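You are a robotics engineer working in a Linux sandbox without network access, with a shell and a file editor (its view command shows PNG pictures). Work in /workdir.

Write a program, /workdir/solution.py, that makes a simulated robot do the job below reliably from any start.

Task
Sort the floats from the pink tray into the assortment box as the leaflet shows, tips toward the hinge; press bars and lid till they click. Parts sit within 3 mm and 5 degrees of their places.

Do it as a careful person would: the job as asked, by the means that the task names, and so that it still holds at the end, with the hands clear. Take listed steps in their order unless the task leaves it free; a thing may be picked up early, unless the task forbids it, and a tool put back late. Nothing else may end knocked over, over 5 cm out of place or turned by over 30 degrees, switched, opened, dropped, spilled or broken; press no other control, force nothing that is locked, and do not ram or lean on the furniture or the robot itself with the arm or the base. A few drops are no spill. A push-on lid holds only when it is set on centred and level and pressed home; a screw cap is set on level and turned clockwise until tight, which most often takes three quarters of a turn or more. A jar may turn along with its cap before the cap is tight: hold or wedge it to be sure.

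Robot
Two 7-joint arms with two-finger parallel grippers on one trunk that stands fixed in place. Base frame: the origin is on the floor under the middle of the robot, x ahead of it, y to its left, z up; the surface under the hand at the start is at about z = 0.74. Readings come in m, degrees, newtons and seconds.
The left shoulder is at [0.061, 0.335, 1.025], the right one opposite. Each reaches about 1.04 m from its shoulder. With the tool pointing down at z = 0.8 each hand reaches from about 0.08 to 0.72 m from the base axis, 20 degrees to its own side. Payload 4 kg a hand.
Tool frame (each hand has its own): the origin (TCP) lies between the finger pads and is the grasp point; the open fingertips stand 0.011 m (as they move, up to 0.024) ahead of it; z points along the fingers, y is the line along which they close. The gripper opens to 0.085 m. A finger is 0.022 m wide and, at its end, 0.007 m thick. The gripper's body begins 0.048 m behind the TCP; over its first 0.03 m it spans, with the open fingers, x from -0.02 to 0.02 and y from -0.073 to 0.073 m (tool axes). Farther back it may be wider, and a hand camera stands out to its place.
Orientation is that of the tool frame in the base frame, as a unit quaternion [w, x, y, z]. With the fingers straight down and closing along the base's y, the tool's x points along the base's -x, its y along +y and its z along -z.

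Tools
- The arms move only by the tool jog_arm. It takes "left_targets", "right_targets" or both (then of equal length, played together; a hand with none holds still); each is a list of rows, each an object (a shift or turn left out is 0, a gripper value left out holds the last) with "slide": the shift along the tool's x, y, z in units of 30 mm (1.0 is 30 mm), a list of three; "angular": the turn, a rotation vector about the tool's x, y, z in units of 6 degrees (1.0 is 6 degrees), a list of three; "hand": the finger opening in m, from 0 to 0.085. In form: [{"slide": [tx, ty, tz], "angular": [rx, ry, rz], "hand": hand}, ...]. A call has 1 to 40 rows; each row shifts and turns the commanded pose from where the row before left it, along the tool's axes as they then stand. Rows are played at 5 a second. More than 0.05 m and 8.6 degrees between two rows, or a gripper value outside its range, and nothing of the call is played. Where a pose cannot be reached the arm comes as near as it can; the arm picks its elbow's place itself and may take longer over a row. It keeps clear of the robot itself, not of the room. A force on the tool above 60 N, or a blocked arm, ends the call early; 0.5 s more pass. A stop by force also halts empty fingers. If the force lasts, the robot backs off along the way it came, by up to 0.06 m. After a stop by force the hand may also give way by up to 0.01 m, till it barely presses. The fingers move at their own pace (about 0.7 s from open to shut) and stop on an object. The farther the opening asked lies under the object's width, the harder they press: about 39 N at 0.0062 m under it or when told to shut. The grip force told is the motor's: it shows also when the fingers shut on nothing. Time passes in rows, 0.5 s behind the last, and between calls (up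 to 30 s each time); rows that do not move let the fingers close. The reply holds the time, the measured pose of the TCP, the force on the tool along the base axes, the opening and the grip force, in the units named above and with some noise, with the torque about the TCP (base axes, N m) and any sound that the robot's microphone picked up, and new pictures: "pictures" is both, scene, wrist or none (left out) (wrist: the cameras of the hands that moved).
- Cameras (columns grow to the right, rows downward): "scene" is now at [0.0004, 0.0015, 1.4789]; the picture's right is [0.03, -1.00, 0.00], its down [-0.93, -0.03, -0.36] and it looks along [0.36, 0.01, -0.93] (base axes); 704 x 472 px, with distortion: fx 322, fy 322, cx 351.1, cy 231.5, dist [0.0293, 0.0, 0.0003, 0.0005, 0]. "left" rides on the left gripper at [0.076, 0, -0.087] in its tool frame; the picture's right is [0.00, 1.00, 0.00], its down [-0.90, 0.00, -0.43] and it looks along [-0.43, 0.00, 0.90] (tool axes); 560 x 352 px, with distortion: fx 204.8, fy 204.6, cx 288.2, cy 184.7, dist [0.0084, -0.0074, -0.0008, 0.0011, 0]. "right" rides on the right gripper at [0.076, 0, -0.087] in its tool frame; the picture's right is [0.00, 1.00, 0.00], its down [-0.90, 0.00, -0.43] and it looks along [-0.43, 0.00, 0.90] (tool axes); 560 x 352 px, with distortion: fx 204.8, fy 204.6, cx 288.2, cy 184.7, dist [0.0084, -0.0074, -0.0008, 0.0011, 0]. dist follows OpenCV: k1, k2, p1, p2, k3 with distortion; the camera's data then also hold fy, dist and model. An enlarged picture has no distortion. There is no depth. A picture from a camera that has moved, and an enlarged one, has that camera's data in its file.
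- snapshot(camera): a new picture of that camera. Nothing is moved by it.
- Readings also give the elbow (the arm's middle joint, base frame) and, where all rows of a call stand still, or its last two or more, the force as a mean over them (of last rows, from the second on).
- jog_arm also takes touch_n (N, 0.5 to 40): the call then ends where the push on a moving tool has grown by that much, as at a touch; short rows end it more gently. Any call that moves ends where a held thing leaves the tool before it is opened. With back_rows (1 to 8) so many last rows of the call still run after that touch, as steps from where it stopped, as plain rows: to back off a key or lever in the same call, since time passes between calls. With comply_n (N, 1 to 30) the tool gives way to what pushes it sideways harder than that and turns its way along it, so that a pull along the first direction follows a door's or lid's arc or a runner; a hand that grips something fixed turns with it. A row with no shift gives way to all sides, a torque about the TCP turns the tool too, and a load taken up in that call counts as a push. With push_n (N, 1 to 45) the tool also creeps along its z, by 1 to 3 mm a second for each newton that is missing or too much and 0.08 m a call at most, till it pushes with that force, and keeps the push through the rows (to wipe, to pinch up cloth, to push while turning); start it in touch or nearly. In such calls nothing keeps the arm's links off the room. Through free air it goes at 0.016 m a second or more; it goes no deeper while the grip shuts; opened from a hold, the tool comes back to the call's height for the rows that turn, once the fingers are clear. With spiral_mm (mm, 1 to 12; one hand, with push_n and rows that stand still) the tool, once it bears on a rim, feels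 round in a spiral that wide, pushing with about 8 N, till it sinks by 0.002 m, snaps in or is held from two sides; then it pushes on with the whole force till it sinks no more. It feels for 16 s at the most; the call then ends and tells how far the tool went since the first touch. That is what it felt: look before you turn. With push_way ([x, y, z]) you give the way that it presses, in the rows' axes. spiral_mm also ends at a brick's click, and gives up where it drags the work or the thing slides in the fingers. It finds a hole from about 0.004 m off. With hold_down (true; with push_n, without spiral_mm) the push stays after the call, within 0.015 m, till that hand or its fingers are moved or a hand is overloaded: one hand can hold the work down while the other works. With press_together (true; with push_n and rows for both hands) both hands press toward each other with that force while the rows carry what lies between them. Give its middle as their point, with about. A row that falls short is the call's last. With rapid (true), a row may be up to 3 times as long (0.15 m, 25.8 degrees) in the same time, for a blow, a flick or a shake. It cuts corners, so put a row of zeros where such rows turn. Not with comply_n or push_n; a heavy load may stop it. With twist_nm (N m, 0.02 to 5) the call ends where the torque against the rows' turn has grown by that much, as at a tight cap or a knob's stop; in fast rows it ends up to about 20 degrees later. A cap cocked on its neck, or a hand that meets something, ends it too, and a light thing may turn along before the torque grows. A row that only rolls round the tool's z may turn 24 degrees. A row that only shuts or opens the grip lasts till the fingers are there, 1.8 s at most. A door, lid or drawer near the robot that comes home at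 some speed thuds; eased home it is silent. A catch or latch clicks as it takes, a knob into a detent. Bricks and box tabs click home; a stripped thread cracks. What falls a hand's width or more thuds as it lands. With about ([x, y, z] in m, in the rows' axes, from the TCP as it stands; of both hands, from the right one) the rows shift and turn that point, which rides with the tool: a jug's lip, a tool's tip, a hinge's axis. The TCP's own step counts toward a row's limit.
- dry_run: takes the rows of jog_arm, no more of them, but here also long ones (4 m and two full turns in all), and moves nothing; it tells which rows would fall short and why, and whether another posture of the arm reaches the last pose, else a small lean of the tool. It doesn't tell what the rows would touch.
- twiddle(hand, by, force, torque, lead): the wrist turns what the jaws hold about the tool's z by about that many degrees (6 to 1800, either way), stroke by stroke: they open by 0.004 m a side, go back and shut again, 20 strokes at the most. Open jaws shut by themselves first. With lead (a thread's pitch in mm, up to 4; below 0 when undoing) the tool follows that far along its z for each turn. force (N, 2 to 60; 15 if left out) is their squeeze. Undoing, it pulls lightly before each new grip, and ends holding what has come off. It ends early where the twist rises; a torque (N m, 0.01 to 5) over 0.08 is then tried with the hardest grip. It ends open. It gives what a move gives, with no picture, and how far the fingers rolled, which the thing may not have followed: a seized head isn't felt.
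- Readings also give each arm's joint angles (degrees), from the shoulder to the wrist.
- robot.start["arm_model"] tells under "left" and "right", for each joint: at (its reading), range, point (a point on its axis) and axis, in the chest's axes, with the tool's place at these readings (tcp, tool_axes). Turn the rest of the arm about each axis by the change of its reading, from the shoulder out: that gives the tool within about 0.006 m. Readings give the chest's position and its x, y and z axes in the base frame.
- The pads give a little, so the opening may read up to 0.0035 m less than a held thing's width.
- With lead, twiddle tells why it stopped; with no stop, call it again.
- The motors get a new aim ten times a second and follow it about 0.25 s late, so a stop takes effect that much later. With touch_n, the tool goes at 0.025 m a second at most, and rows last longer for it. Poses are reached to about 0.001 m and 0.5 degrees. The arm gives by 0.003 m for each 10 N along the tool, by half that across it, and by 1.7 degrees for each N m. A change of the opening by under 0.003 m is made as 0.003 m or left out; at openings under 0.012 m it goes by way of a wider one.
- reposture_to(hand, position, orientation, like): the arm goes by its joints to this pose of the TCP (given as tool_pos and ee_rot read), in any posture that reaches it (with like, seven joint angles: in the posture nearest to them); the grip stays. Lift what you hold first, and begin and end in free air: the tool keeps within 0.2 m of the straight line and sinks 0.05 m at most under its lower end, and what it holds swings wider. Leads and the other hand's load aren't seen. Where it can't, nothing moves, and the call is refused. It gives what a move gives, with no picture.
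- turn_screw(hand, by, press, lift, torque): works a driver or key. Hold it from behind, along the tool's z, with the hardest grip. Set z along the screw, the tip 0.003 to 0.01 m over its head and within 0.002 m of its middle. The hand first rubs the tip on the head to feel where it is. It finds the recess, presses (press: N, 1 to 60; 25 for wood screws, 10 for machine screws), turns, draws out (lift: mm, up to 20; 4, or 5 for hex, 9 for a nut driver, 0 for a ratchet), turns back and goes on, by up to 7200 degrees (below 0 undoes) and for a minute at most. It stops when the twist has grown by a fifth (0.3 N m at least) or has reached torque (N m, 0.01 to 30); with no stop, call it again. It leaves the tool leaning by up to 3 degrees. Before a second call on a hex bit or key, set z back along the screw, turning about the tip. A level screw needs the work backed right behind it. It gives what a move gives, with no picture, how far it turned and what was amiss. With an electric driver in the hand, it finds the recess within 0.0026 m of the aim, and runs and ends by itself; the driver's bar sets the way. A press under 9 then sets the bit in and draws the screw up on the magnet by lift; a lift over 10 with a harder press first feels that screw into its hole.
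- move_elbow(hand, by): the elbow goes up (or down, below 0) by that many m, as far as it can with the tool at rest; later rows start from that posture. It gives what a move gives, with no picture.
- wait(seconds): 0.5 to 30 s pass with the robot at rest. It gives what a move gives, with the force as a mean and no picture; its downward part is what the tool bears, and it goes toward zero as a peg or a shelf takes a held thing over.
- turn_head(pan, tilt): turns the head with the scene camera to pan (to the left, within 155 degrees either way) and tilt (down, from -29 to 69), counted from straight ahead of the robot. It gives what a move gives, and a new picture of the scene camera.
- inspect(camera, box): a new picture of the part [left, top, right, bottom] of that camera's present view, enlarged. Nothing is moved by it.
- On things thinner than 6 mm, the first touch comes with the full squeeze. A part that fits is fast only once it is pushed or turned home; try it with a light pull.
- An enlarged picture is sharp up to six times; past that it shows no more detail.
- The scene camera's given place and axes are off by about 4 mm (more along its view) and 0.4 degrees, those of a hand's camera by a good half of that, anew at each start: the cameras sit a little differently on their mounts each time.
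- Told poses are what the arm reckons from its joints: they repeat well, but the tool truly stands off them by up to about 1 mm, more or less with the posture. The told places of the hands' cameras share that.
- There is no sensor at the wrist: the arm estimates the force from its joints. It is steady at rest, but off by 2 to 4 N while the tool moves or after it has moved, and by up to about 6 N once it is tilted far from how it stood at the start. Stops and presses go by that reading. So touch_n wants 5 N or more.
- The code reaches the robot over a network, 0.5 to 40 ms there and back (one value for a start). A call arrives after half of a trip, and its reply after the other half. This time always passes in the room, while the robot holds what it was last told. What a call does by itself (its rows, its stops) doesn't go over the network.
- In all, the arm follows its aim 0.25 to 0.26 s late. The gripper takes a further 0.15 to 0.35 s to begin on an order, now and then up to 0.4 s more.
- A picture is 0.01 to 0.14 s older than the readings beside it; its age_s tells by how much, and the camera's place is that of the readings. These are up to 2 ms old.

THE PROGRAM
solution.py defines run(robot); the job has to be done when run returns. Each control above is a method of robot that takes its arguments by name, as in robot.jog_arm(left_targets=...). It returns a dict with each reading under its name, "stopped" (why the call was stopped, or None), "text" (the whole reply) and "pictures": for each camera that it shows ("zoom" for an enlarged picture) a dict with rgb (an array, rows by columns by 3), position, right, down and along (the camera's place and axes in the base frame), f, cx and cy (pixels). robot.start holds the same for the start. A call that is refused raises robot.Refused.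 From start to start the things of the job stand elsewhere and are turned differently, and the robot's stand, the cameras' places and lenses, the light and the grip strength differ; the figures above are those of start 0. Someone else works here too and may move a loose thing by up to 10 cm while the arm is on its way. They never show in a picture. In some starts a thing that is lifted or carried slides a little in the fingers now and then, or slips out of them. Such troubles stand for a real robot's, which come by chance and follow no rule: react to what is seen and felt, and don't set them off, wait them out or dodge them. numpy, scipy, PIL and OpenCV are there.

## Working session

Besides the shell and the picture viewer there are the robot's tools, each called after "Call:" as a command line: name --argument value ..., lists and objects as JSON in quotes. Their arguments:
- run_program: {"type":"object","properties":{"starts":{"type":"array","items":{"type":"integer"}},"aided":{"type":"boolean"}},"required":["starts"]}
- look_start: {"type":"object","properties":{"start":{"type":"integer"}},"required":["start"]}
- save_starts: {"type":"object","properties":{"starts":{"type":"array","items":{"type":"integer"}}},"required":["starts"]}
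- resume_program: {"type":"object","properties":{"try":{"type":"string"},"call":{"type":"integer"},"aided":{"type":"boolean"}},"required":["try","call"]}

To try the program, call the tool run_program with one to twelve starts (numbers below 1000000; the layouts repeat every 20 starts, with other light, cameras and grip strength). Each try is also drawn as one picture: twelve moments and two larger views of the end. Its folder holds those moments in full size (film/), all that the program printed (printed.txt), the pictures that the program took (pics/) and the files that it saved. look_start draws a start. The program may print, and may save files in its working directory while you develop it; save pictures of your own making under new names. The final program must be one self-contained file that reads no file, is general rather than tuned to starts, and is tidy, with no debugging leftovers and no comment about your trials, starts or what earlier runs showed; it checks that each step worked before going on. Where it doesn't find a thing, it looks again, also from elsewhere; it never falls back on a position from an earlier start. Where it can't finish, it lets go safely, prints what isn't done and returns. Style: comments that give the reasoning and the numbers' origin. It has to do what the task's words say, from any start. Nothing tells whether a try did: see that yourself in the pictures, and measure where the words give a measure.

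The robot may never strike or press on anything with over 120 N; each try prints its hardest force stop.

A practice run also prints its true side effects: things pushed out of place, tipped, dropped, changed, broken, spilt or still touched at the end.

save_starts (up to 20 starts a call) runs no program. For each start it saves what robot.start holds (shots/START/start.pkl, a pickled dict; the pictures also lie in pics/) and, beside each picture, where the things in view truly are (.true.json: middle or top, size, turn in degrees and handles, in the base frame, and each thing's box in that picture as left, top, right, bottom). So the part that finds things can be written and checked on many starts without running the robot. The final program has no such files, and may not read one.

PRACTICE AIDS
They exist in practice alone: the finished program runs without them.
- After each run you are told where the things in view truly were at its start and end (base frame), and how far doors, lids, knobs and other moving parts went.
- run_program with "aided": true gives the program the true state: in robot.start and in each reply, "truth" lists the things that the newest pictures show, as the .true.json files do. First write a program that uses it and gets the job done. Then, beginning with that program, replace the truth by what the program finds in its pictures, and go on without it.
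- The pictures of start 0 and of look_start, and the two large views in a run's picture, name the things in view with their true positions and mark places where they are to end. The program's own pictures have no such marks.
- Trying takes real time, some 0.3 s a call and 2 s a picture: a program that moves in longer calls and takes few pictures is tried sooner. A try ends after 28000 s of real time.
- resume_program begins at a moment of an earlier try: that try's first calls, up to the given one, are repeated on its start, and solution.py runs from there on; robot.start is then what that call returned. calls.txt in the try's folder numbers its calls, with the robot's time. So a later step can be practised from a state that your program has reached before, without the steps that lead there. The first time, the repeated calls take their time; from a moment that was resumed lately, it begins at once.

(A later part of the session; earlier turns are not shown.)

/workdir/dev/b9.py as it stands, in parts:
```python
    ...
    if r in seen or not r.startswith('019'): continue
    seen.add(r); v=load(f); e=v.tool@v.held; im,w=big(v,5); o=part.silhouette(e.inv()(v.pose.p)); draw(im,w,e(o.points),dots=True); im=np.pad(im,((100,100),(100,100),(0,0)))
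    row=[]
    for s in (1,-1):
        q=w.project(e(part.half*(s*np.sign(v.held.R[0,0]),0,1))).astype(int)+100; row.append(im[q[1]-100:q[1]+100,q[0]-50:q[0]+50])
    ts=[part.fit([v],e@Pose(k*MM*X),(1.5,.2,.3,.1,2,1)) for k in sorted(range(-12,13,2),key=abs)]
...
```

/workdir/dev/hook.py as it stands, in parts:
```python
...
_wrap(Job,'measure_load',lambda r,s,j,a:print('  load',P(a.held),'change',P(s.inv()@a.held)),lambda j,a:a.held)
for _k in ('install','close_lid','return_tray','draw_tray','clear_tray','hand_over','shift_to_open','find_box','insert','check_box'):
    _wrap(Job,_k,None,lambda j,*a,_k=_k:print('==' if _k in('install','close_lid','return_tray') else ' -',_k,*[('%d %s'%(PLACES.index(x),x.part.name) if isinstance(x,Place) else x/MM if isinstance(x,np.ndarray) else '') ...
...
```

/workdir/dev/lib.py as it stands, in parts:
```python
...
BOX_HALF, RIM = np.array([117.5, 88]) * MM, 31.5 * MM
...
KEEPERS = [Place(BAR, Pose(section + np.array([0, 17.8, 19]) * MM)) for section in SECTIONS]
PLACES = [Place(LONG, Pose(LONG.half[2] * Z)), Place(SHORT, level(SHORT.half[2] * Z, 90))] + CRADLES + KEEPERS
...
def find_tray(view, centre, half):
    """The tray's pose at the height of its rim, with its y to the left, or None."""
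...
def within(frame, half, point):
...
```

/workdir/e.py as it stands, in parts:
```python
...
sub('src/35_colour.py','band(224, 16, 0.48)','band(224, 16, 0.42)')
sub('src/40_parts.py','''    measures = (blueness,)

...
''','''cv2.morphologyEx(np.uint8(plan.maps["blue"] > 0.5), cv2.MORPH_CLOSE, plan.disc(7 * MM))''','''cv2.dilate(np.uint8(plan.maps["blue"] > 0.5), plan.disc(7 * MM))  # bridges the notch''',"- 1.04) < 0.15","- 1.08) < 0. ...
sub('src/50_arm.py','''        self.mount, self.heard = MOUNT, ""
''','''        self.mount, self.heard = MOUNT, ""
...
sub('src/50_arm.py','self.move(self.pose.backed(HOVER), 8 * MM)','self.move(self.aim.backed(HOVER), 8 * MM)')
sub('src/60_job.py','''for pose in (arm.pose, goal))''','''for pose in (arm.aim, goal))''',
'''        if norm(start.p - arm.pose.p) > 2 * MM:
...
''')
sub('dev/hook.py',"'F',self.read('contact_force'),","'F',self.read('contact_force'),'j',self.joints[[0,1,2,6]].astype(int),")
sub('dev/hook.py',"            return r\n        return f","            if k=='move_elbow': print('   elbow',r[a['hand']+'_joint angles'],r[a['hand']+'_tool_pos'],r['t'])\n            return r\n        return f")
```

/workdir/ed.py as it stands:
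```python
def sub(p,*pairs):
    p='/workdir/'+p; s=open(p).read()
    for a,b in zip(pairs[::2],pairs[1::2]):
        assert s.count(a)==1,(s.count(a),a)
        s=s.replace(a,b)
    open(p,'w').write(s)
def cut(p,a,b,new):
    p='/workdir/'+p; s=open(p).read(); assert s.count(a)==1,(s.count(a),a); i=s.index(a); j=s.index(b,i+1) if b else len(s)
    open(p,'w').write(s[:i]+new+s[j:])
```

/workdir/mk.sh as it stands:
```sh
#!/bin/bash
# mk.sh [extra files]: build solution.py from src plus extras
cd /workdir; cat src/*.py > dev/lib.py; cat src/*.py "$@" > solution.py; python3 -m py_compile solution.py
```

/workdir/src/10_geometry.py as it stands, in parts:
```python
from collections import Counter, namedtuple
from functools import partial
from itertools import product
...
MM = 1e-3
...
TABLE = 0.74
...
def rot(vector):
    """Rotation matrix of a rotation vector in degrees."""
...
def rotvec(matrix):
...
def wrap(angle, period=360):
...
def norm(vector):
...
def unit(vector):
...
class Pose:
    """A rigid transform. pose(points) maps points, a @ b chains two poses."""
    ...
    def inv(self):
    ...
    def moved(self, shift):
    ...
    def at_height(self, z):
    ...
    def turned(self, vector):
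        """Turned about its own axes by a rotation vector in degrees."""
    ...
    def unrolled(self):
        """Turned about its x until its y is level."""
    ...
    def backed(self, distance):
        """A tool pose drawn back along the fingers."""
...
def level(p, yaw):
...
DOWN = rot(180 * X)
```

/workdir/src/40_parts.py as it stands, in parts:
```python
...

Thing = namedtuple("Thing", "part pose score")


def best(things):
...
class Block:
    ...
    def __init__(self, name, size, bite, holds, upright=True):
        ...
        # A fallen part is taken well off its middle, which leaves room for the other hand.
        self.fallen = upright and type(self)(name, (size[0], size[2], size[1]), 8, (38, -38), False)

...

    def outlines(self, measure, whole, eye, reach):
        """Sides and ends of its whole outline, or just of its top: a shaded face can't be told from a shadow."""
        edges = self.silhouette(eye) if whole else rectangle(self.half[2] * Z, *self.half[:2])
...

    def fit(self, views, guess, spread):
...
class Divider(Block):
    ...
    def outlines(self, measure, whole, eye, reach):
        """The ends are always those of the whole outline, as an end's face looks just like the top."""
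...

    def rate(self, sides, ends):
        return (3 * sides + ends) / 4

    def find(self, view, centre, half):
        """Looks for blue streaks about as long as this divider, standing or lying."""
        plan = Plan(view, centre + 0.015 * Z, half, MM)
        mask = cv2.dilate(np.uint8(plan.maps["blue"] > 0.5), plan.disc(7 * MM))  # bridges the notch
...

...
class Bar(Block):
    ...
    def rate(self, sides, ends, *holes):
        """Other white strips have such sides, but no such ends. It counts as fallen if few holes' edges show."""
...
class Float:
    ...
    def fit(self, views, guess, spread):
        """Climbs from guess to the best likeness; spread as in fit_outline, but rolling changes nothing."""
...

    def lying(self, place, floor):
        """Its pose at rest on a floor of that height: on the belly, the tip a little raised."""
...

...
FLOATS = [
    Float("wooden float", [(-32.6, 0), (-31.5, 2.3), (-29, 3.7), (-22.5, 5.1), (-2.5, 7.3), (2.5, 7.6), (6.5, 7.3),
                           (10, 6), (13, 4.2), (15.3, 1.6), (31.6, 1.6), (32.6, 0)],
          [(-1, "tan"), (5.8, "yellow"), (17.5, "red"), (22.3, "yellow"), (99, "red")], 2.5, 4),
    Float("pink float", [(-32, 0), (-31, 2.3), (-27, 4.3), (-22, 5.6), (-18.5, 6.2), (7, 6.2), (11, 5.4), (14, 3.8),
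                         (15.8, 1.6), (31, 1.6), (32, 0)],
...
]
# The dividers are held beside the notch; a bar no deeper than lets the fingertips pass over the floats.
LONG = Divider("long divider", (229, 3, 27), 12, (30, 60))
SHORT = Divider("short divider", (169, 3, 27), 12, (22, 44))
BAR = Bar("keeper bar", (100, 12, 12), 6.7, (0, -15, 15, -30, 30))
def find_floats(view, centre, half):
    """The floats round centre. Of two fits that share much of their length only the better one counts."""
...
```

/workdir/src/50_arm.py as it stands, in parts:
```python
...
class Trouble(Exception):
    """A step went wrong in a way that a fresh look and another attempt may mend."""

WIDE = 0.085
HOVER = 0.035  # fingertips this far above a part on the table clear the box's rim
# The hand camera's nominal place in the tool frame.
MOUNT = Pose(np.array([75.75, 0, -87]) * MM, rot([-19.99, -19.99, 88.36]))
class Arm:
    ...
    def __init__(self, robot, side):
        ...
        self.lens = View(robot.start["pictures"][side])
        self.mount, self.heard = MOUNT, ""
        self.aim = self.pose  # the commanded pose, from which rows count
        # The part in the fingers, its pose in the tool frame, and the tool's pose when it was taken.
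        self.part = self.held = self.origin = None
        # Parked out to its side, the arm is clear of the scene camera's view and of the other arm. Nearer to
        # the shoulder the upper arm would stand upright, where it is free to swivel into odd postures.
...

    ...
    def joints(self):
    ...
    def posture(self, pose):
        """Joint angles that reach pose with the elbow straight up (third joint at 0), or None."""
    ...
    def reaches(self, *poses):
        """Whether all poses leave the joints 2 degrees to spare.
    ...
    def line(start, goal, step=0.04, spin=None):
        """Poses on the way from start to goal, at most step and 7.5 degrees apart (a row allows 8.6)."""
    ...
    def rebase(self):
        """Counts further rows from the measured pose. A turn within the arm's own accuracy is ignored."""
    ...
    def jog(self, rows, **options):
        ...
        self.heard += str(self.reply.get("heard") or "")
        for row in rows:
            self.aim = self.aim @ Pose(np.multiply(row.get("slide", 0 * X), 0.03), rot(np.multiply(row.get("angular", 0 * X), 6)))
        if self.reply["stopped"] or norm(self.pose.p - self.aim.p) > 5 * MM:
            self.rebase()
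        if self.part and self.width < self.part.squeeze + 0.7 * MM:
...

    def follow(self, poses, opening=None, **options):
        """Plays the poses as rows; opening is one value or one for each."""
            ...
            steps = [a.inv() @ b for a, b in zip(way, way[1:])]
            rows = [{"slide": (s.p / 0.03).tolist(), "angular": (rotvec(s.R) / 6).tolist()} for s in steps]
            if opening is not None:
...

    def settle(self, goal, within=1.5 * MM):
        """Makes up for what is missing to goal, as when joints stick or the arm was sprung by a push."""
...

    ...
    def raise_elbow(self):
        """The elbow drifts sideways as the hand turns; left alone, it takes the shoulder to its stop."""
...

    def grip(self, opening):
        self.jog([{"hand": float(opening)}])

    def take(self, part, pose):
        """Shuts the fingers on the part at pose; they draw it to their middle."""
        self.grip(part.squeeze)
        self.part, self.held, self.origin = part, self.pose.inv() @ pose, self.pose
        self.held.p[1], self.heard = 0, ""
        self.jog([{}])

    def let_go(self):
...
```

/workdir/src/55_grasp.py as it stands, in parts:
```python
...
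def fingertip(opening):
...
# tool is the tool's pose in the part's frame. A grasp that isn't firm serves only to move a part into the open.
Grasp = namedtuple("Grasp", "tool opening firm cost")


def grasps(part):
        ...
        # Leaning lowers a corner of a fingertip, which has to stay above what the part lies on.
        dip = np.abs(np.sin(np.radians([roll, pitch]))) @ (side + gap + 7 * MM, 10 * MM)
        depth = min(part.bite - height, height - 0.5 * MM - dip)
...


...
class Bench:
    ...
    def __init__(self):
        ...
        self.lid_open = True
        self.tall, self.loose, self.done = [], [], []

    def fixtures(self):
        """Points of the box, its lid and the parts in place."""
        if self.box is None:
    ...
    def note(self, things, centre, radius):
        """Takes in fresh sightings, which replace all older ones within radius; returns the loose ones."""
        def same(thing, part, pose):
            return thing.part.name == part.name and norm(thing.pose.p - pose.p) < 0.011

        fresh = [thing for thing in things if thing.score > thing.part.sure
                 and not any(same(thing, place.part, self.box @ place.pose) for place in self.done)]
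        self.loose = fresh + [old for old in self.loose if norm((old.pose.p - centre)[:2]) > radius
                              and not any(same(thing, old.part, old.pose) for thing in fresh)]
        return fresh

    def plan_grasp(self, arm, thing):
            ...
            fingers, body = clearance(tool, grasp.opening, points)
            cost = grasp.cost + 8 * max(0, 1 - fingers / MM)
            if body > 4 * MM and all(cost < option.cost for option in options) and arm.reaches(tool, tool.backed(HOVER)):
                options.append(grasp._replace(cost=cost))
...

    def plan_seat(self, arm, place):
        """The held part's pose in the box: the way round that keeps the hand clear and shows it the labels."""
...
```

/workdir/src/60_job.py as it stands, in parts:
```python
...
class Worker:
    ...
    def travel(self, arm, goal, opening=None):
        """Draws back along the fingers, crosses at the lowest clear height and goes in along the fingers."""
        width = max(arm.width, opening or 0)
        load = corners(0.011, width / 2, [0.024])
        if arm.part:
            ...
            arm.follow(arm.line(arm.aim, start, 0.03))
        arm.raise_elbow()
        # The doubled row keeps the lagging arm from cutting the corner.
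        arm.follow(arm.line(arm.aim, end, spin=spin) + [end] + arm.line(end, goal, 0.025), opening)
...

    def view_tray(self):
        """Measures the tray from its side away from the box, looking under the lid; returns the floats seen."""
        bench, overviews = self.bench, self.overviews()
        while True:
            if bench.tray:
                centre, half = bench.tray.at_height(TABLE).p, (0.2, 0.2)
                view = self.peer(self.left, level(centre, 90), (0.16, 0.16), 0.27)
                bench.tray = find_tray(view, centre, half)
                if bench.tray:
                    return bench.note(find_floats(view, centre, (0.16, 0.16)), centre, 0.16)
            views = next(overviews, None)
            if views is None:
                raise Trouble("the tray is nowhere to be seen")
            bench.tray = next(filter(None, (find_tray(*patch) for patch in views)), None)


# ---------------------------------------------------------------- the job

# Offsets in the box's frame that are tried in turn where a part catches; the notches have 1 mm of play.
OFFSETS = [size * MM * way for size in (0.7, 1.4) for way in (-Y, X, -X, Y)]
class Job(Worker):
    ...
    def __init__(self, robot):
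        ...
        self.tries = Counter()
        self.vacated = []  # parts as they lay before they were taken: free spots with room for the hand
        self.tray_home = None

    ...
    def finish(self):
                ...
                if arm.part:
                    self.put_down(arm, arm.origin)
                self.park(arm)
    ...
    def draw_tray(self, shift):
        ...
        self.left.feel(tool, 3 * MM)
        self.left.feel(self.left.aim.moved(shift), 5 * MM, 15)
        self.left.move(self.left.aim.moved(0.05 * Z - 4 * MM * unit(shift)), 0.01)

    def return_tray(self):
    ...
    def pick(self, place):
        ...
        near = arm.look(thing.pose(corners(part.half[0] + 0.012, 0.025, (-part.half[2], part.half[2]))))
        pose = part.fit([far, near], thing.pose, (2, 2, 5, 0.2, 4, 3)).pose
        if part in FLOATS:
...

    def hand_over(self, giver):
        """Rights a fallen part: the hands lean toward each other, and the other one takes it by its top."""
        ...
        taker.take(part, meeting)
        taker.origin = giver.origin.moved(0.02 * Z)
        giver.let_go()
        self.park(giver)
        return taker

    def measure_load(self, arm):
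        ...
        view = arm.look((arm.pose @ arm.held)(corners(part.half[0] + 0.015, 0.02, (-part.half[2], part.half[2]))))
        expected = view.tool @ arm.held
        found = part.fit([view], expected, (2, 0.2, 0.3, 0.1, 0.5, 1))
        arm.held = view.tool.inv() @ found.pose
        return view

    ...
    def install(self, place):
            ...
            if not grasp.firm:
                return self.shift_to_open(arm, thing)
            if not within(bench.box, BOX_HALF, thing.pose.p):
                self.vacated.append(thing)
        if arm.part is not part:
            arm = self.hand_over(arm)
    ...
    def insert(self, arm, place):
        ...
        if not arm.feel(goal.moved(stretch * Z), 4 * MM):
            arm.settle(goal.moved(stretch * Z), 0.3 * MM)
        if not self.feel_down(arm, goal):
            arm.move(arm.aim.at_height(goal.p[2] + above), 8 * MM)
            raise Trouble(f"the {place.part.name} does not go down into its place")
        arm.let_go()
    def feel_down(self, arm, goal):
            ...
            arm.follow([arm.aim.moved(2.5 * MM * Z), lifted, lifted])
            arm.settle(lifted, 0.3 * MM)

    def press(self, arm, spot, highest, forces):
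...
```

View /workdir/pics/a.png

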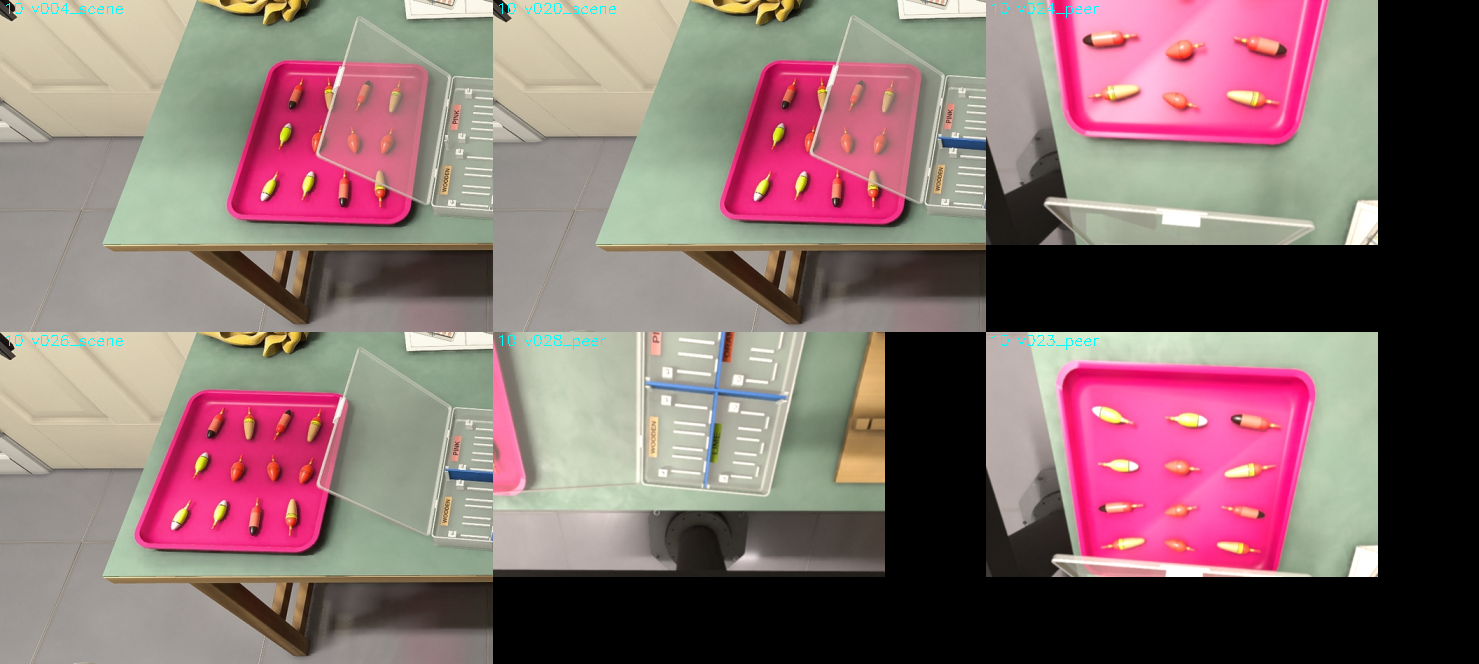

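```bash
cd /workdir/dev && sed -i 's/((100,100),(100,100),(0,0))/((400,400),(400,400),(0,0))/; s/astype(int)+100/astype(int)+400/' b9.py && python3 b9.py | tail -8
```

```text
019_start0 0.52 0.2 p-0.4; 0.58 0.2 p-0.9;
019_start1 0.56 0.2 p1.1; 0.58 0.1 p1.4;
019_start2 0.51 -0.3 p1.1; 0.51 -0.3 p1.1;
019_start7 0.67 0.1 p0.6; 0.67 0.1 p0.6;
019_start10 0.59 0.3 p0.8; 0.60 0.3 p0.9;
019_start11 0.56 -0.5 p1.4; 0.59 -0.5 p1.3;
019_start14 0.58 -0.2 p0.5; 0.58 -0.2 p0.5;
019_start15 0.57 0.2 p0.6; 0.57 0.2 p0.6;
```

View /workdir/pics/a.png

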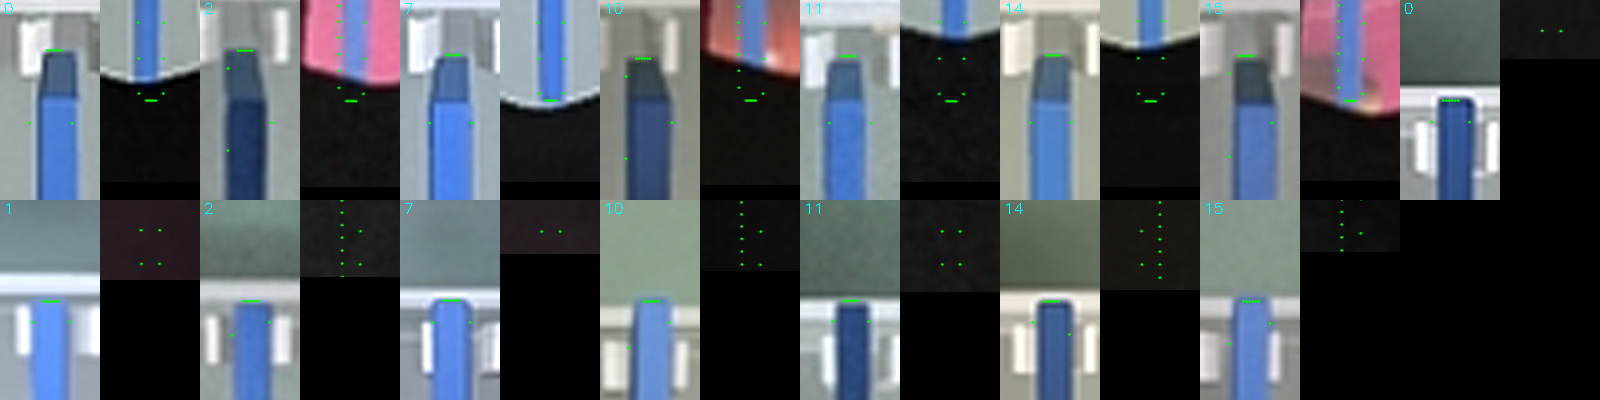

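```bash
cd /workdir && python3 - <<'EOF'
from ed import *
cut('src/40_parts.py','''    def outlines(self, measure, whole, eye, reach):
        """The ends are always''','    def rate(self, sides, ends):','')
sub('src/40_parts.py',
'''    def rate(self, sides, ends):
        return (3 * sides + ends) / 4
''','''    def rate(self, sides, ends):
        return (3 * sides + ends) / 4

    def fit_held(self, view, expected):
        return self.fit([view], expected, (6, *PLAY))
''',
'''    def find(self, view, centre, half):
        """Looks for bright''','''    def fit_held(self, view, expected):
        """Over the white posts only its holes tell how far it has slid, and they need a close guess."""
        return best(self.fit([view], expected @ Pose(slide * MM * X), (1.5, *PLAY)) for slide in range(-10, 11, 2))

    def find(self, view, centre, half):
        """Looks for bright''',
'''    def lying(self, place, floor):''','''    def fit_held(self, view, expected):
        return self.fit([view], expected, (3, *PLAY))

    def lying(self, place, floor):''',
'''Thing = namedtuple("Thing", "part pose score")
''','''Thing = namedtuple("Thing", "part pose score")
PLAY = 0.2, 0.3, 0.1, 0.5, 1  # a held part's spread for fitting, apart from the slide along its length
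''',
'(169, 3, 27), 12, (22, 44))','(169, 3, 27), 12, (-16, 44))',
'8, (38, -38), False)','8, spots, False)',
'''        self.fallen = upright''','''        spots = [sign * along for along in (38, 56, 74) if along < size[0] / 2 for sign in (1, -1)]
        self.fallen = upright''',
'''# The dividers are held beside the notch; a bar no deeper than lets the fingertips pass over the floats.''',
'''# A divider is held beside its notch, with one end just beyond the camera, where it shows as a single edge.
# A bar is held no deeper than lets the fingertips pass over the floats.''')

sub('src/50_arm.py',
'''        # The part in the fingers, its pose in the tool frame, and the tool's pose when it was taken.
        self.part = self.held = self.origin = None
''','''        # The part in the fingers, and its pose in the tool frame: as last measured, and as it was taken.
        self.part = self.held = self.taken = None
''',
'''        self.mount, self.heard = MOUNT, ""
''','''        self.mount, self.heard, self.stuck = MOUNT, "", False
''',
'''        for row in rows:
            self.aim = self.aim @ Pose(np.multiply(row.get("slide", 0 * X), 0.03), rot(np.multiply(row.get("angular", 0 * X), 6)))
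''','''        for row in rows:
            slide, angular = (np.array(row.get(key, 0 * X)) for key in ("slide", "angular"))
            self.aim = self.aim @ Pose(slide * ROW_SHIFT, rot(angular * ROW_TURN))
''',
'(s.p / 0.03).tolist(), "angular": (rotvec(s.R) / 6).tolist()}','(s.p / ROW_SHIFT).tolist(), "angular": (rotvec(s.R) / ROW_TURN).tolist()}',
'WIDE = 0.085\n','ROW_SHIFT, ROW_TURN, WIDE = 0.03, 6, 0.085\n',
'''        self.part, self.held, self.origin = part, self.pose.inv() @ pose, self.pose
        self.held.p[1], self.heard = 0, ""
''','''        self.part, self.heard = part, ""
        self.held = self.taken = self.pose.inv() @ pose
        self.held.p[1] = 0
''')
cut('src/50_arm.py','    def settle(self','    def grip(self','''    def settle(self):
        """Lets the arm come to rest at its aim, and makes up for what is missing then, as after a push."""
        goal = self.aim
        for attempt in range(3):
            if norm(self.pose.p - goal.p) > 1.5 * MM:
                if attempt:
                    self.rebase()
                self.follow(self.line(self.aim, goal) + [goal])

    def check(self, goal):
        if norm(self.pose.p - goal.p) > 3 * MM:
            self.stuck = True
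            raise Trouble(f"the {self.side} arm does not reach {goal.p.round(2)}")
XX
''')
cut('src/50_arm.py','    def settle(self','    def grip(self','''    def settle(self, goal):
        """Lets the arm come to rest at goal, and then makes up for what is missing, as after a push."""
        for attempt in range(3):
            if norm(self.pose.p - goal.p) > 1.5 * MM:
                if attempt:
                    self.rebase()
                self.follow(self.line(self.aim, goal) + [goal])
        if norm(self.pose.p - goal.p) > 3 * MM:
            self.stuck = True
            raise Trouble(f"the {self.side} arm does not reach {goal.p.round(2)}")

    def trim(self, goal):
        """Aims finely over goal. Sticking joints jump when they let go, so only half the miss is added."""
        for _ in range(2):
            miss = (self.pose.p - goal.p) * (1, 1, 0)
            if norm(miss) > 0.45 * MM:
                self.aim = self.aim.moved(miss / 2)
                self.follow([goal.at_height(self.aim.p[2])] * 2)

    def move(self, goal, step=0.04):
        self.follow(self.line(self.aim, goal, step))
        self.settle(goal)

    def feel(self, goal, step=2 * MM, force=6):
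        """Moves toward goal until something is touched. Short rows keep the late stop gentle."""
        way = unit(goal.p - self.aim.p + 1e-9)
        touched = self.follow(self.line(self.aim, goal, step), touch_n=force)
        self.aim = self.aim.moved(way * ((self.pose.p - self.aim.p) @ way))  # such a call ends a little short
        return touched

    def straighten(self):
        """Raises the elbow, which drifts sideways as the hand turns. A twisted arm starts afresh from parking."""
        if abs(self.joints[2]) > 30:
            with suppress(self.robot.Refused):
                self.reply = self.robot.move_elbow(hand=self.side, by=0.2)
        if abs(self.joints[2]) > 70 or self.stuck:
            self.stuck, clear = False, self.aim.backed(0.05)
            self.follow(self.line(self.aim, clear) + self.line(clear, clear.at_height(self.parking.p[2])))
            with suppress(self.robot.Refused):
                self.reply = self.robot.reposture_to(
                    hand=self.side, position=self.parking.p.tolist(), like=self.posture(self.parking).tolist(),
                    orientation=np.roll(Rotation.from_matrix(self.parking.R).as_quat(), 1).tolist())
            self.aim = self.pose

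''')
sub('src/10_geometry.py','from functools','from contextlib import suppress\nfrom functools')

sub('src/55_grasp.py',
'''        dip = np.abs(np.sin(np.radians([roll, pitch]))) @ (side + gap + 7 * MM, 10 * MM)''',
'''        dip = np.abs(np.sin(np.radians([roll, pitch]))) @ (side + SNUG + 7 * MM, 10 * MM)''',
'''"tool opening firm cost")
''','''"tool opening firm cost")
SNUG = 1.5 * MM  # the least gap between a pad and the part on the way down
''',
'''        self.tall, self.loose, self.done = [], [], []
''','''        self.tall, self.loose, self.done = [], [], []
        self.vacated = []  # parts as they lay before they were taken: free spots with room for the hand
        self.snags = []  # where the fingertips were when a grasp failed
''',
'''        fresh = [thing for thing in things if thing.score > thing.part.sure
                 and not any(same(thing, place.part, self.box @ place.pose) for place in self.done)]
''','''        fresh, placed = [], [Thing(place.part, self.box @ place.pose, 1) for place in self.done]
        for thing in sorted(things, key=lambda thing: -thing.score):
            if thing.score > thing.part.sure and not among(thing, placed + fresh):
                fresh.append(thing)
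''',
'''        def same(thing, part, pose):
            return thing.part.name == part.name and norm(thing.pose.p - pose.p) < 0.011
''','''        def among(thing, others):
            return any(thing.part.name == part.name and norm(thing.pose.p - pose.p) < 0.011 for part, pose, _ in others)
''',
'''        self.loose = fresh + [old for old in self.loose if norm((old.pose.p - centre)[:2]) > radius
                              and not any(same(thing, old.part, old.pose) for thing in fresh)]
''','''        self.loose = fresh + [old for old in self.loose
                              if norm((old.pose.p - centre)[:2]) > radius and not among(old, fresh)]
''',
'''            cost = grasp.cost + 8 * max(0, 1 - fingers / MM)
''','''            failed = sum(norm(tool(fingertip(0) * Z) - snag) < 0.01 for snag in self.snags)
            cost = grasp.cost + 8 * max(0, 1 - fingers / MM) + 10 * failed
''',
'''    def plan_seat(self''','''    def plan_rest(self, arm):
        """Where to lay the held part down: the roomiest level spot that one of its sort was taken from."""
        part, points = arm.part, self.obstacles()
        spots = [(level(old.pose.p + (part.half - old.part.half) * Z, old.pose.yaw + turn).turned(-part.tilt * Y),
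                  abs(old.pose.R[2, 0] - np.sin(np.radians(old.part.tilt))))
                 for old in self.vacated if type(old.part) is type(part) for turn in (0, 180)]
        # Failing that, the bare table beyond the board on the right.
        spare = level((self.box.p[0], self.box.p[1] - 0.48, TABLE + part.half[2]), 0)

        def cost(option):
            spot, slope = option
            tool = spot @ arm.taken.inv()
            room = min(0.01, *clearance(tool, arm.width, points, arm.taken(part.surface)))
            return 2 * (not arm.reaches(tool)) - 100 * room + 5 * slope + abs(wrap(tool.yaw - arm.pose.yaw)) / 1000

        return min(spots + [(spare, 0.15)], key=cost)[0]

    def plan_seat(self''')

sub('src/60_job.py',
'''        width = max(arm.width, opening or 0)
''','''        arm.straighten()
        width = max(arm.width, opening or 0)
''',
'        arm.raise_elbow()\n','',
'''        self.vacated = []  # parts as they lay before they were taken: free spots with room for the hand
''','',
'self.put_down(arm, arm.origin)','self.put_back(arm)',
'''        self.left.move(self.left.aim.moved(0.05 * Z - 4 * MM * unit(shift)), 0.01)
''','''        self.left.move(self.left.aim.moved(0.05 * Z - 4 * MM * unit(shift)), 0.01)
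''',
'''        self.left.feel(self.left.aim.moved(shift), 5 * MM, 15)
''','''        if self.left.pose.p[2] < tool.p[2] + 4 * MM:
            self.left.feel(self.left.aim.moved(shift), 5 * MM, 15)
            bench.tray = bench.tray.moved((self.left.pose.p - tool.p) * (1, 1, 0))
''',
'''        taker.origin = giver.origin.moved(0.02 * Z)
''','',
'''        self.park(giver)
        return taker
''','''        self.go(taker, level(bench.box(0.13 * Z), taker.pose.yaw) @ Pose(R=DOWN))
        return taker
''',
'''        expected = view.tool @ arm.held
        found = part.fit([view], expected, (2, 0.2, 0.3, 0.1, 0.5, 1))
        arm.held = view.tool.inv() @ found.pose
''','''        arm.held = view.tool.inv() @ part.fit_held(view, view.tool @ arm.held).pose
''',
'''                return self.shift_to_open(arm, thing)
            if not within(bench.box, BOX_HALF, thing.pose.p):
                self.vacated.append(thing)
''','''                return self.put_back(arm)
            if thing.part is part and not within(bench.box, BOX_HALF + 0.02, thing.pose.p):
                bench.vacated.append(thing)
''',
'''            arm.settle(goal.moved(stretch * Z), 0.3 * MM)
''','''            arm.trim(goal)
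''',
'''            arm.move(arm.aim.at_height(goal.p[2] + above), 8 * MM)
''','''            # Catching may have swung it in the fingers, so it is taken afresh.
            arm.move(arm.aim.at_height(goal.p[2] + above + 0.02), 8 * MM)
            self.put_back(arm)
''',
'            arm.settle(lifted, 0.3 * MM)\n','            arm.trim(lifted)\n')
cut('src/60_job.py','    def view_tray(self):','\n\n# ---------------------------------------------------------------- the job','''    def view_tray(self):
        """Measures the tray from its side away from the box, looking under the lid; returns the floats seen."""
        bench, overviews = self.bench, self.overviews()
        for _ in range(14):
            if bench.tray:
                centre, half = bench.tray.at_height(TABLE).p, (0.17, 0.17)
                view = self.peer(self.left, level(centre, 90), half, 0.27)
                bench.tray = find_tray(view, centre, (0.3, 0.3))
                if bench.tray and norm((bench.tray.p - centre)[:2]) < 0.025:
                    return bench.note(find_floats(view, centre, half), centre, 0.16)
            else:
                bench.tray = next(filter(None, (find_tray(*patch) for patch in next(overviews, []))), None)
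        raise Trouble("the tray is nowhere to be seen")
''')
cut('src/60_job.py','        pose = part.fit([far, near]','    def hand_over(self','''        pose = part.fit([far, near], thing.pose, (2, 2, 5 if part in FLOATS else 2, 0.2, 3, 3)).pose
        if part in FLOATS:
            resting = part.lying(pose, bench.ground(pose.p))
            if abs(resting.p[2] - pose.p[2]) < 3.5 * MM:
                pose = resting
        thing = part.fit([near], pose, (0.5, 1, 0, 0, 0, 1))
        if thing.score < 0.9 * part.sure:
            raise Trouble(f"the {part.name} is no longer where it was")
        thing = thing._replace(pose=thing.pose.unrolled())
        tool = thing.pose @ grasp.tool
        if arm.feel(tool, 3 * MM):
            # A fingertip stands on something beside the part; closer in it may get past.
            arm.follow([arm.aim.backed(2 * MM)])
            arm.grip(2 * (part.half[1] + SNUG))
            if arm.feel(tool, 1.5 * MM):
                arm.follow([arm.aim.backed(0.5 * MM)])
        try:
            arm.take(part, thing.pose)
        except Trouble:
            bench.snags.append(tool(fingertip(0) * Z))
            bench.loose.append(thing)
            arm.let_go()
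            raise
        return arm, thing, grasp

    def put_back(self, arm):
        """Lays the held part down in the open, where it can be taken well."""
        spot = self.bench.plan_rest(arm)
        tool = spot @ arm.taken.inv()
        self.go(arm, tool.moved(HOVER * Z))
        if not self.feel_down(arm, tool) and arm.part in (LONG, SHORT):
            raise Trouble(f"the {arm.part.name} does not go back into its rack")
        self.bench.loose.append(Thing(arm.part, spot, 1))
        arm.let_go()

''')
sub('dev/hook.py',"'shift_to_open'","'put_back'")
EOF
./mk.sh dev/hook.py; awk 'length>120{print FILENAME":"FNR}' src/*.py
```

```text
src/55_grasp.py:108
src/60_job.py:205
src/60_job.py:337
```

```bash
cd /workdir && cat > dev/nofloat.py <<'EOF'

PLACES[:]=PLACES[:3]+KEEPERS
EOF
./mk.sh dev/hook.py dev/nofloat.py
```

```text
(no output)
```

Call:
run_program --starts '[7,11,15,22,30,23]' --aided true

```text
start 7: the program ran to its end; ended at 531 s after 296 calls; force stops 0; side effects: none; picture: runs/022_start7/film.png
truly, at the start (base frame, m): assortment box middle [0.502, 0.029, 0.757], turned -84.0 degrees; big wooden float middle [0.623, 0.232, 0.751], turned -7.0 degrees; big wooden float middle [0.623, 0.343, 0.751], turned 13.0 degrees; big wooden float middle [0.451, 0.232, 0.751], turned -169.0 degrees; big pink float middle [0.623, 0.288, 0.75], turned 170.0 degrees; big pink float middle [0.623, 0.397, 0.75], turned -7.0 degrees; big pink float middle [0.451, 0.288, 0.75], turned 7.0 degrees; big lime float middle [0.538, 0.397, 0.751], turned 177.0 degrees; big lime float middle [0.452, 0.342, 0.751], turned 178.0 degrees; big lime float middle [0.45, 0.398, 0.751], turned -16.0 degrees; big orange float middle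 [0.535, 0.343, 0.753], turned -3.0 degrees; big orange float middle [0.535, 0.233, 0.753], turned -13.0 degrees; big orange float middle [0.535, 0.287, 0.753], turned 14.0 degrees; long divider middle [0.522, -0.145, 0.761], turned 0.0 degrees; short divider middle [0.522, -0.185, 0.761], turned 0.0 degrees; keeper bar middle [0.671, -0.33, 0.746], turned 94.0 degrees
truly, at the end (base frame, m): assortment box middle [0.505, 0.033, 0.757], turned -86.0 degrees; big wooden float middle [0.623, 0.232, 0.751], turned -7.0 degrees; big wooden float middle [0.536, 0.126, 0.75], turned 5.0 degrees; big wooden float middle [0.451, 0.232, 0.751], turned -169.0 degrees; big pink float middle [0.623, 0.288, 0.75], turned 170.0 degrees; big pink float middle [0.623, 0.397, 0.75], turned -7.0 degrees; big pink float middle [0.451, 0.288, 0.75], turned 7.0 degrees; big lime float middle [0.538, 0.397, 0.751], turned 177.0 degrees; big lime float middle [0.452, 0.342, 0.751], turned 178.0 degrees; big lime float middle [0.45, 0.398, 0.751], turned -16.0 degrees; big orange float middle [0.535, 0.343, 0.753], turned -3.0 degrees; big orange float middle [0.535, 0.233, 0.753], turned -13.0 degrees; big orange float middle [0.535, 0.287, 0.753], turned 15.0 degrees; long divider middle [0.505, 0.033, 0.756], turned 94.0 degrees; short divider middle [0.505, 0.034, 0.756], turned 4.0 degrees; keeper bar middle [0.484, -0.027, 0.763], turned 94.0 degrees
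The box is filled and shut.

start 11: the program ran to its end; ended at 476 s after 275 calls; force stops 0; side effects: none; picture: runs/022_start11/film.png
truly, at the start (base frame, m): assortment box middle [0.326, 0.073, 0.757], turned -84.0 degrees; big wooden float middle [0.475, 0.281, 0.751], turned -8.0 degrees; big wooden float middle [0.477, 0.391, 0.751], turned 12.0 degrees; big wooden float middle [0.302, 0.284, 0.751], turned -170.0 degrees; big pink float middle [0.475, 0.336, 0.75], turned 169.0 degrees; big pink float middle [0.478, 0.446, 0.75], turned -8.0 degrees; big pink float middle [0.304, 0.339, 0.75], turned 6.0 degrees; big lime float middle [0.392, 0.447, 0.751], turned 176.0 degrees; big lime float middle [0.305, 0.394, 0.751], turned 177.0 degrees; big lime float middle [0.305, 0.449, 0.751], turned -17.0 degrees; big orange float middle [0.389, 0.392, 0.753], turned -4.0 degrees; big orange float middle [0.387, 0.283, 0.753], turned -14.0 degrees; big orange float middle [0.404, 0.336, 0.753], turned 40.0 degrees; long divider middle [0.372, -0.095, 0.761], turned 0.0 degrees; short divider middle [0.372, -0.135, 0.761], turned 0.0 degrees; keeper bar middle [0.309, -0.323, 0.746], turned 158.0 degrees
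truly, at the end (base frame, m): assortment box middle [0.324, 0.077, 0.757], turned -85.0 degrees; big wooden float middle [0.475, 0.281, 0.751], turned -8.0 degrees; big wooden float middle [0.356, 0.17, 0.75], turned 7.0 degrees; big wooden float middle [0.302, 0.284, 0.751], turned -170.0 degrees; big pink float middle [0.475, 0.336, 0.75], turned 169.0 degrees; big pink float middle [0.478, 0.446, 0.75], turned -8.0 degrees; big pink float middle [0.304, 0.339, 0.75], turned 6.0 degrees; big lime float middle [0.392, 0.447, 0.751], turned 176.0 degrees; big lime float middle [0.305, 0.394, 0.751], turned 177.0 degrees; big lime float middle [0.305, 0.449, 0.751], turned -17.0 degrees; big orange float middle [0.389, 0.392, 0.753], turned -4.0 degrees; big orange float middle [0.387, 0.283, 0.753], turned -14.0 degrees; big orange float middle [0.404, 0.336, 0.753], turned 40.0 degrees; long divider middle [0.324, 0.077, 0.756], turned 95.0 degrees; short divider middle [0.324, 0.078, 0.756], turned 5.0 degrees; keeper bar middle [0.391, 0.025, 0.763], turned 95.0 degrees
The box is filled and shut.

start 15: the program ran to its end; ended at 648 s after 350 calls; force stops 0; side effects: none; picture: runs/022_start15/film.png
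truly, at the start (base frame, m): assortment box middle [0.536, -0.012, 0.757], turned -17.0 degrees; big wooden float middle [0.623, 0.183, 0.751], turned -7.0 degrees; big wooden float middle [0.623, 0.293, 0.751], turned 13.0 degrees; big wooden float middle [0.45, 0.183, 0.751], turned -169.0 degrees; big pink float middle [0.623, 0.238, 0.75], turned 170.0 degrees; big pink float middle [0.623, 0.348, 0.75], turned -7.0 degrees; big pink float middle [0.451, 0.238, 0.75], turned 7.0 degrees; big lime float middle [0.538, 0.348, 0.751], turned 177.0 degrees; big lime float middle [0.452, 0.293, 0.751], turned 178.0 degrees; big lime float middle [0.45, 0.348, 0.751], turned -16.0 degrees; big orange float middle [0.503, 0.286, 0.753], turned 85.0 degrees; big orange float middle [0.535, 0.183, 0.753], turned -13.0 degrees; big orange float middle [0.535, 0.237, 0.753], turned 14.0 degrees; long divider middle [0.522, -0.195, 0.761], turned 0.0 degrees; short divider middle [0.522, -0.235, 0.761], turned 0.0 degrees; keeper bar middle [0.529, -0.392, 0.75], turned -161.0 degrees
truly, at the end (base frame, m): assortment box middle [0.539, -0.009, 0.757], turned -17.0 degrees; big wooden float middle [0.465, 0.054, 0.75], turned 73.0 degrees; big wooden float middle [0.623, 0.296, 0.751], turned 13.0 degrees; big wooden float middle [0.45, 0.185, 0.751], turned -169.0 degrees; big pink float middle [0.622, 0.241, 0.75], turned 170.0 degrees; big pink float middle [0.622, 0.351, 0.75], turned -7.0 degrees; big pink float middle [0.451, 0.241, 0.75], turned 7.0 degrees; big lime float middle [0.537, 0.351, 0.751], turned 177.0 degrees; big lime float middle [0.451, 0.296, 0.751], turned 178.0 degrees; big lime float middle [0.45, 0.351, 0.751], turned -16.0 degrees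; big orange float middle [0.51, 0.288, 0.753], turned 83.0 degrees; big orange float middle [0.533, 0.179, 0.753], turned -15.0 degrees; big orange float middle [0.536, 0.233, 0.753], turned 12.0 degrees; long divider middle [0.54, -0.009, 0.756], turned -17.0 degrees; short divider middle [0.54, -0.009, 0.756], turned 73.0 degrees; keeper bar middle [0.588, -0.05, 0.763], turned -17.0 degrees
Trying again: the box is not where it seemed to be.
The box is filled and shut.

start 22: the program ran to its end; ended at 506 s after 275 calls; force stops 0; side effects: none; picture: runs/022_start22/film.png
truly, at the start (base frame, m): assortment box middle [0.472, 0.11, 0.757], turned 9.0 degrees; big wooden float middle [0.573, 0.282, 0.751], turned -7.0 degrees; big wooden float middle [0.573, 0.393, 0.751], turned 13.0 degrees; big wooden float middle [0.401, 0.282, 0.751], turned -169.0 degrees; big pink float middle [0.573, 0.338, 0.75], turned 170.0 degrees; big pink float middle [0.573, 0.447, 0.75], turned -7.0 degrees; big pink float middle [0.401, 0.338, 0.75], turned 7.0 degrees; big lime float middle [0.488, 0.447, 0.751], turned 177.0 degrees; big lime float middle [0.402, 0.392, 0.751], turned 178.0 degrees; big lime float middle [0.4, 0.448, 0.751], turned -16.0 degrees; big orange float middle [0.485, 0.393, 0.753], turned -3.0 degrees; big orange float middle [0.485, 0.283, 0.753], turned -13.0 degrees; big orange float middle [0.485, 0.337, 0.753], turned 14.0 degrees; long divider middle [0.472, -0.095, 0.761], turned 0.0 degrees; short divider middle [0.472, -0.135, 0.761], turned 0.0 degrees; keeper bar middle [0.417, -0.394, 0.746], turned 83.0 degrees
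truly, at the end (base frame, m): assortment box middle [0.474, 0.111, 0.757], turned 9.0 degrees; big wooden float middle [0.573, 0.29, 0.751], turned -7.0 degrees; big wooden float middle [0.38, 0.137, 0.75], turned 99.0 degrees; big wooden float middle [0.401, 0.29, 0.751], turned -169.0 degrees; big pink float middle [0.572, 0.345, 0.75], turned 170.0 degrees; big pink float middle [0.573, 0.455, 0.75], turned -7.0 degrees; big pink float middle [0.401, 0.345, 0.75], turned 7.0 degrees; big lime float middle [0.488, 0.455, 0.751], turned 177.0 degrees; big lime float middle [0.402, 0.4, 0.751], turned 178.0 degrees; big lime float middle [0.4, 0.455, 0.751], turned -16.0 degrees; big orange float middle [0.485, 0.393, 0.753], turned -5.0 degrees; big orange float middle [0.484, 0.284, 0.753], turned -14.0 degrees; big orange float middle [0.487, 0.338, 0.753], turned 12.0 degrees; long divider middle [0.474, 0.112, 0.756], turned -171.0 degrees; short divider middle [0.474, 0.112, 0.756], turned 99.0 degrees; keeper bar middle [0.42, 0.078, 0.763], turned 9.0 degrees
The box is filled and shut.

start 30: the program ran to its end; ended at 380 s after 323 calls; force stops 0; side effects: none; picture: runs/022_start30/film.png
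truly, at the start (base frame, m): assortment box middle [0.456, 0.007, 0.757], turned -5.0 degrees; big wooden float middle [0.558, 0.181, 0.751], turned -9.0 degrees; big wooden float middle [0.562, 0.291, 0.751], turned 10.0 degrees; big wooden float middle [0.385, 0.188, 0.751], turned -171.0 degrees; big pink float middle [0.559, 0.236, 0.75], turned 168.0 degrees; big pink float middle [0.564, 0.346, 0.75], turned -9.0 degrees; big pink float middle [0.388, 0.243, 0.75], turned 5.0 degrees; big lime float middle [0.478, 0.349, 0.751], turned 175.0 degrees; big lime float middle [0.39, 0.298, 0.751], turned 176.0 degrees; big lime float middle [0.391, 0.353, 0.751], turned -18.0 degrees; big orange float middle [0.474, 0.295, 0.753], turned -5.0 degrees; big orange float middle [0.47, 0.185, 0.753], turned -15.0 degrees; big orange float middle [0.472, 0.239, 0.753], turned 12.0 degrees; long divider middle [0.472, -0.195, 0.761], turned 0.0 degrees; short divider middle [0.472, -0.235, 0.761], turned 0.0 degrees; keeper bar middle [0.463, -0.489, 0.746], turned 170.0 degrees
truly, at the end (base frame, m): assortment box middle [0.457, 0.008, 0.757], turned -5.0 degrees; big wooden float middle [0.558, 0.181, 0.751], turned -9.0 degrees; big wooden float middle [0.562, 0.291, 0.751], turned 10.0 degrees; big wooden float middle [0.385, 0.188, 0.751], turned -171.0 degrees; big pink float middle [0.559, 0.236, 0.75], turned 168.0 degrees; big pink float middle [0.564, 0.346, 0.75], turned -9.0 degrees; big pink float middle [0.388, 0.243, 0.75], turned 5.0 degrees; big lime float middle [0.478, 0.349, 0.751], turned 175.0 degrees; big lime float middle [0.39, 0.298, 0.751], turned 176.0 degrees; big lime float middle [0.391, 0.353, 0.751], turned -18.0 degrees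; big orange float middle [0.474, 0.295, 0.753], turned -5.0 degrees; big orange float middle [0.47, 0.185, 0.753], turned -15.0 degrees; big orange float middle [0.472, 0.239, 0.753], turned 12.0 degrees; long divider middle [0.458, 0.008, 0.756], turned 175.0 degrees; short divider middle [0.458, 0.009, 0.756], turned 85.0 degrees; keeper bar middle [0.463, -0.489, 0.746], turned 170.0 degrees
Trying again: the tray is nowhere to be seen.
Trying again: the tray is nowhere to be seen.
Trying again: the tray is nowhere to be seen.
Trying again: the tray is nowhere to be seen.
Trying again: the tray is nowhere to be seen.
Trying again: the tray is nowhere to be seen.
Trying again: the tray is nowhere to be seen.
Trying again: the tray is nowhere to be seen.
Giving up: a step keeps failing.
Not done: wooden float, keeper bar, keeper bar, keeper bar, keeper bar, lid

start 23: the program ran to its end; ended at 503 s after 260 calls; force stops 0; side effects: none; picture: runs/022_start23/film.png
truly, at the start (base frame, m): assortment box middle [0.392, 0.093, 0.757], turned -86.0 degrees; big wooden float middle [0.523, 0.282, 0.751], turned -7.0 degrees; big wooden float middle [0.523, 0.393, 0.751], turned 13.0 degrees; big wooden float middle [0.351, 0.282, 0.751], turned -169.0 degrees; big pink float middle [0.523, 0.338, 0.75], turned 170.0 degrees; big pink float middle [0.523, 0.447, 0.75], turned -7.0 degrees; big pink float middle [0.351, 0.338, 0.75], turned 7.0 degrees; big lime float middle [0.438, 0.447, 0.751], turned 177.0 degrees; big lime float middle [0.352, 0.392, 0.751], turned 178.0 degrees; big lime float middle [0.35, 0.448, 0.751], turned -16.0 degrees; big orange float middle [0.435, 0.393, 0.753], turned -3.0 degrees; big orange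 float middle [0.435, 0.283, 0.753], turned -13.0 degrees; big orange float middle [0.435, 0.337, 0.753], turned 14.0 degrees; long divider middle [0.422, -0.095, 0.761], turned 0.0 degrees; short divider middle [0.422, -0.135, 0.761], turned 0.0 degrees; keeper bar middle [0.357, -0.195, 0.754], turned 0.0 degrees
truly, at the end (base frame, m): assortment box middle [0.379, 0.103, 0.757], turned -87.0 degrees; big wooden float middle [0.524, 0.306, 0.751], turned -7.0 degrees; big wooden float middle [0.413, 0.195, 0.75], turned 4.0 degrees; big wooden float middle [0.351, 0.306, 0.751], turned -169.0 degrees; big pink float middle [0.523, 0.361, 0.75], turned 170.0 degrees; big pink float middle [0.524, 0.471, 0.75], turned -7.0 degrees; big pink float middle [0.352, 0.361, 0.75], turned 7.0 degrees; big lime float middle [0.438, 0.471, 0.751], turned 177.0 degrees; big lime float middle [0.352, 0.416, 0.751], turned 178.0 degrees; big lime float middle [0.351, 0.471, 0.751], turned -16.0 degrees; big orange float middle [0.436, 0.417, 0.753], turned -3.0 degrees; big orange float middle [0.436, 0.307, 0.753], turned -12.0 degrees; big orange float middle [0.436, 0.361, 0.753], turned 15.0 degrees; long divider middle [0.38, 0.103, 0.756], turned 93.0 degrees; short divider middle [0.38, 0.103, 0.756], turned 3.0 degrees; keeper bar middle [0.438, 0.165, 0.763], turned 93.0 degrees
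Trying again: the lid has not clicked shut.
The box is filled and shut.
```

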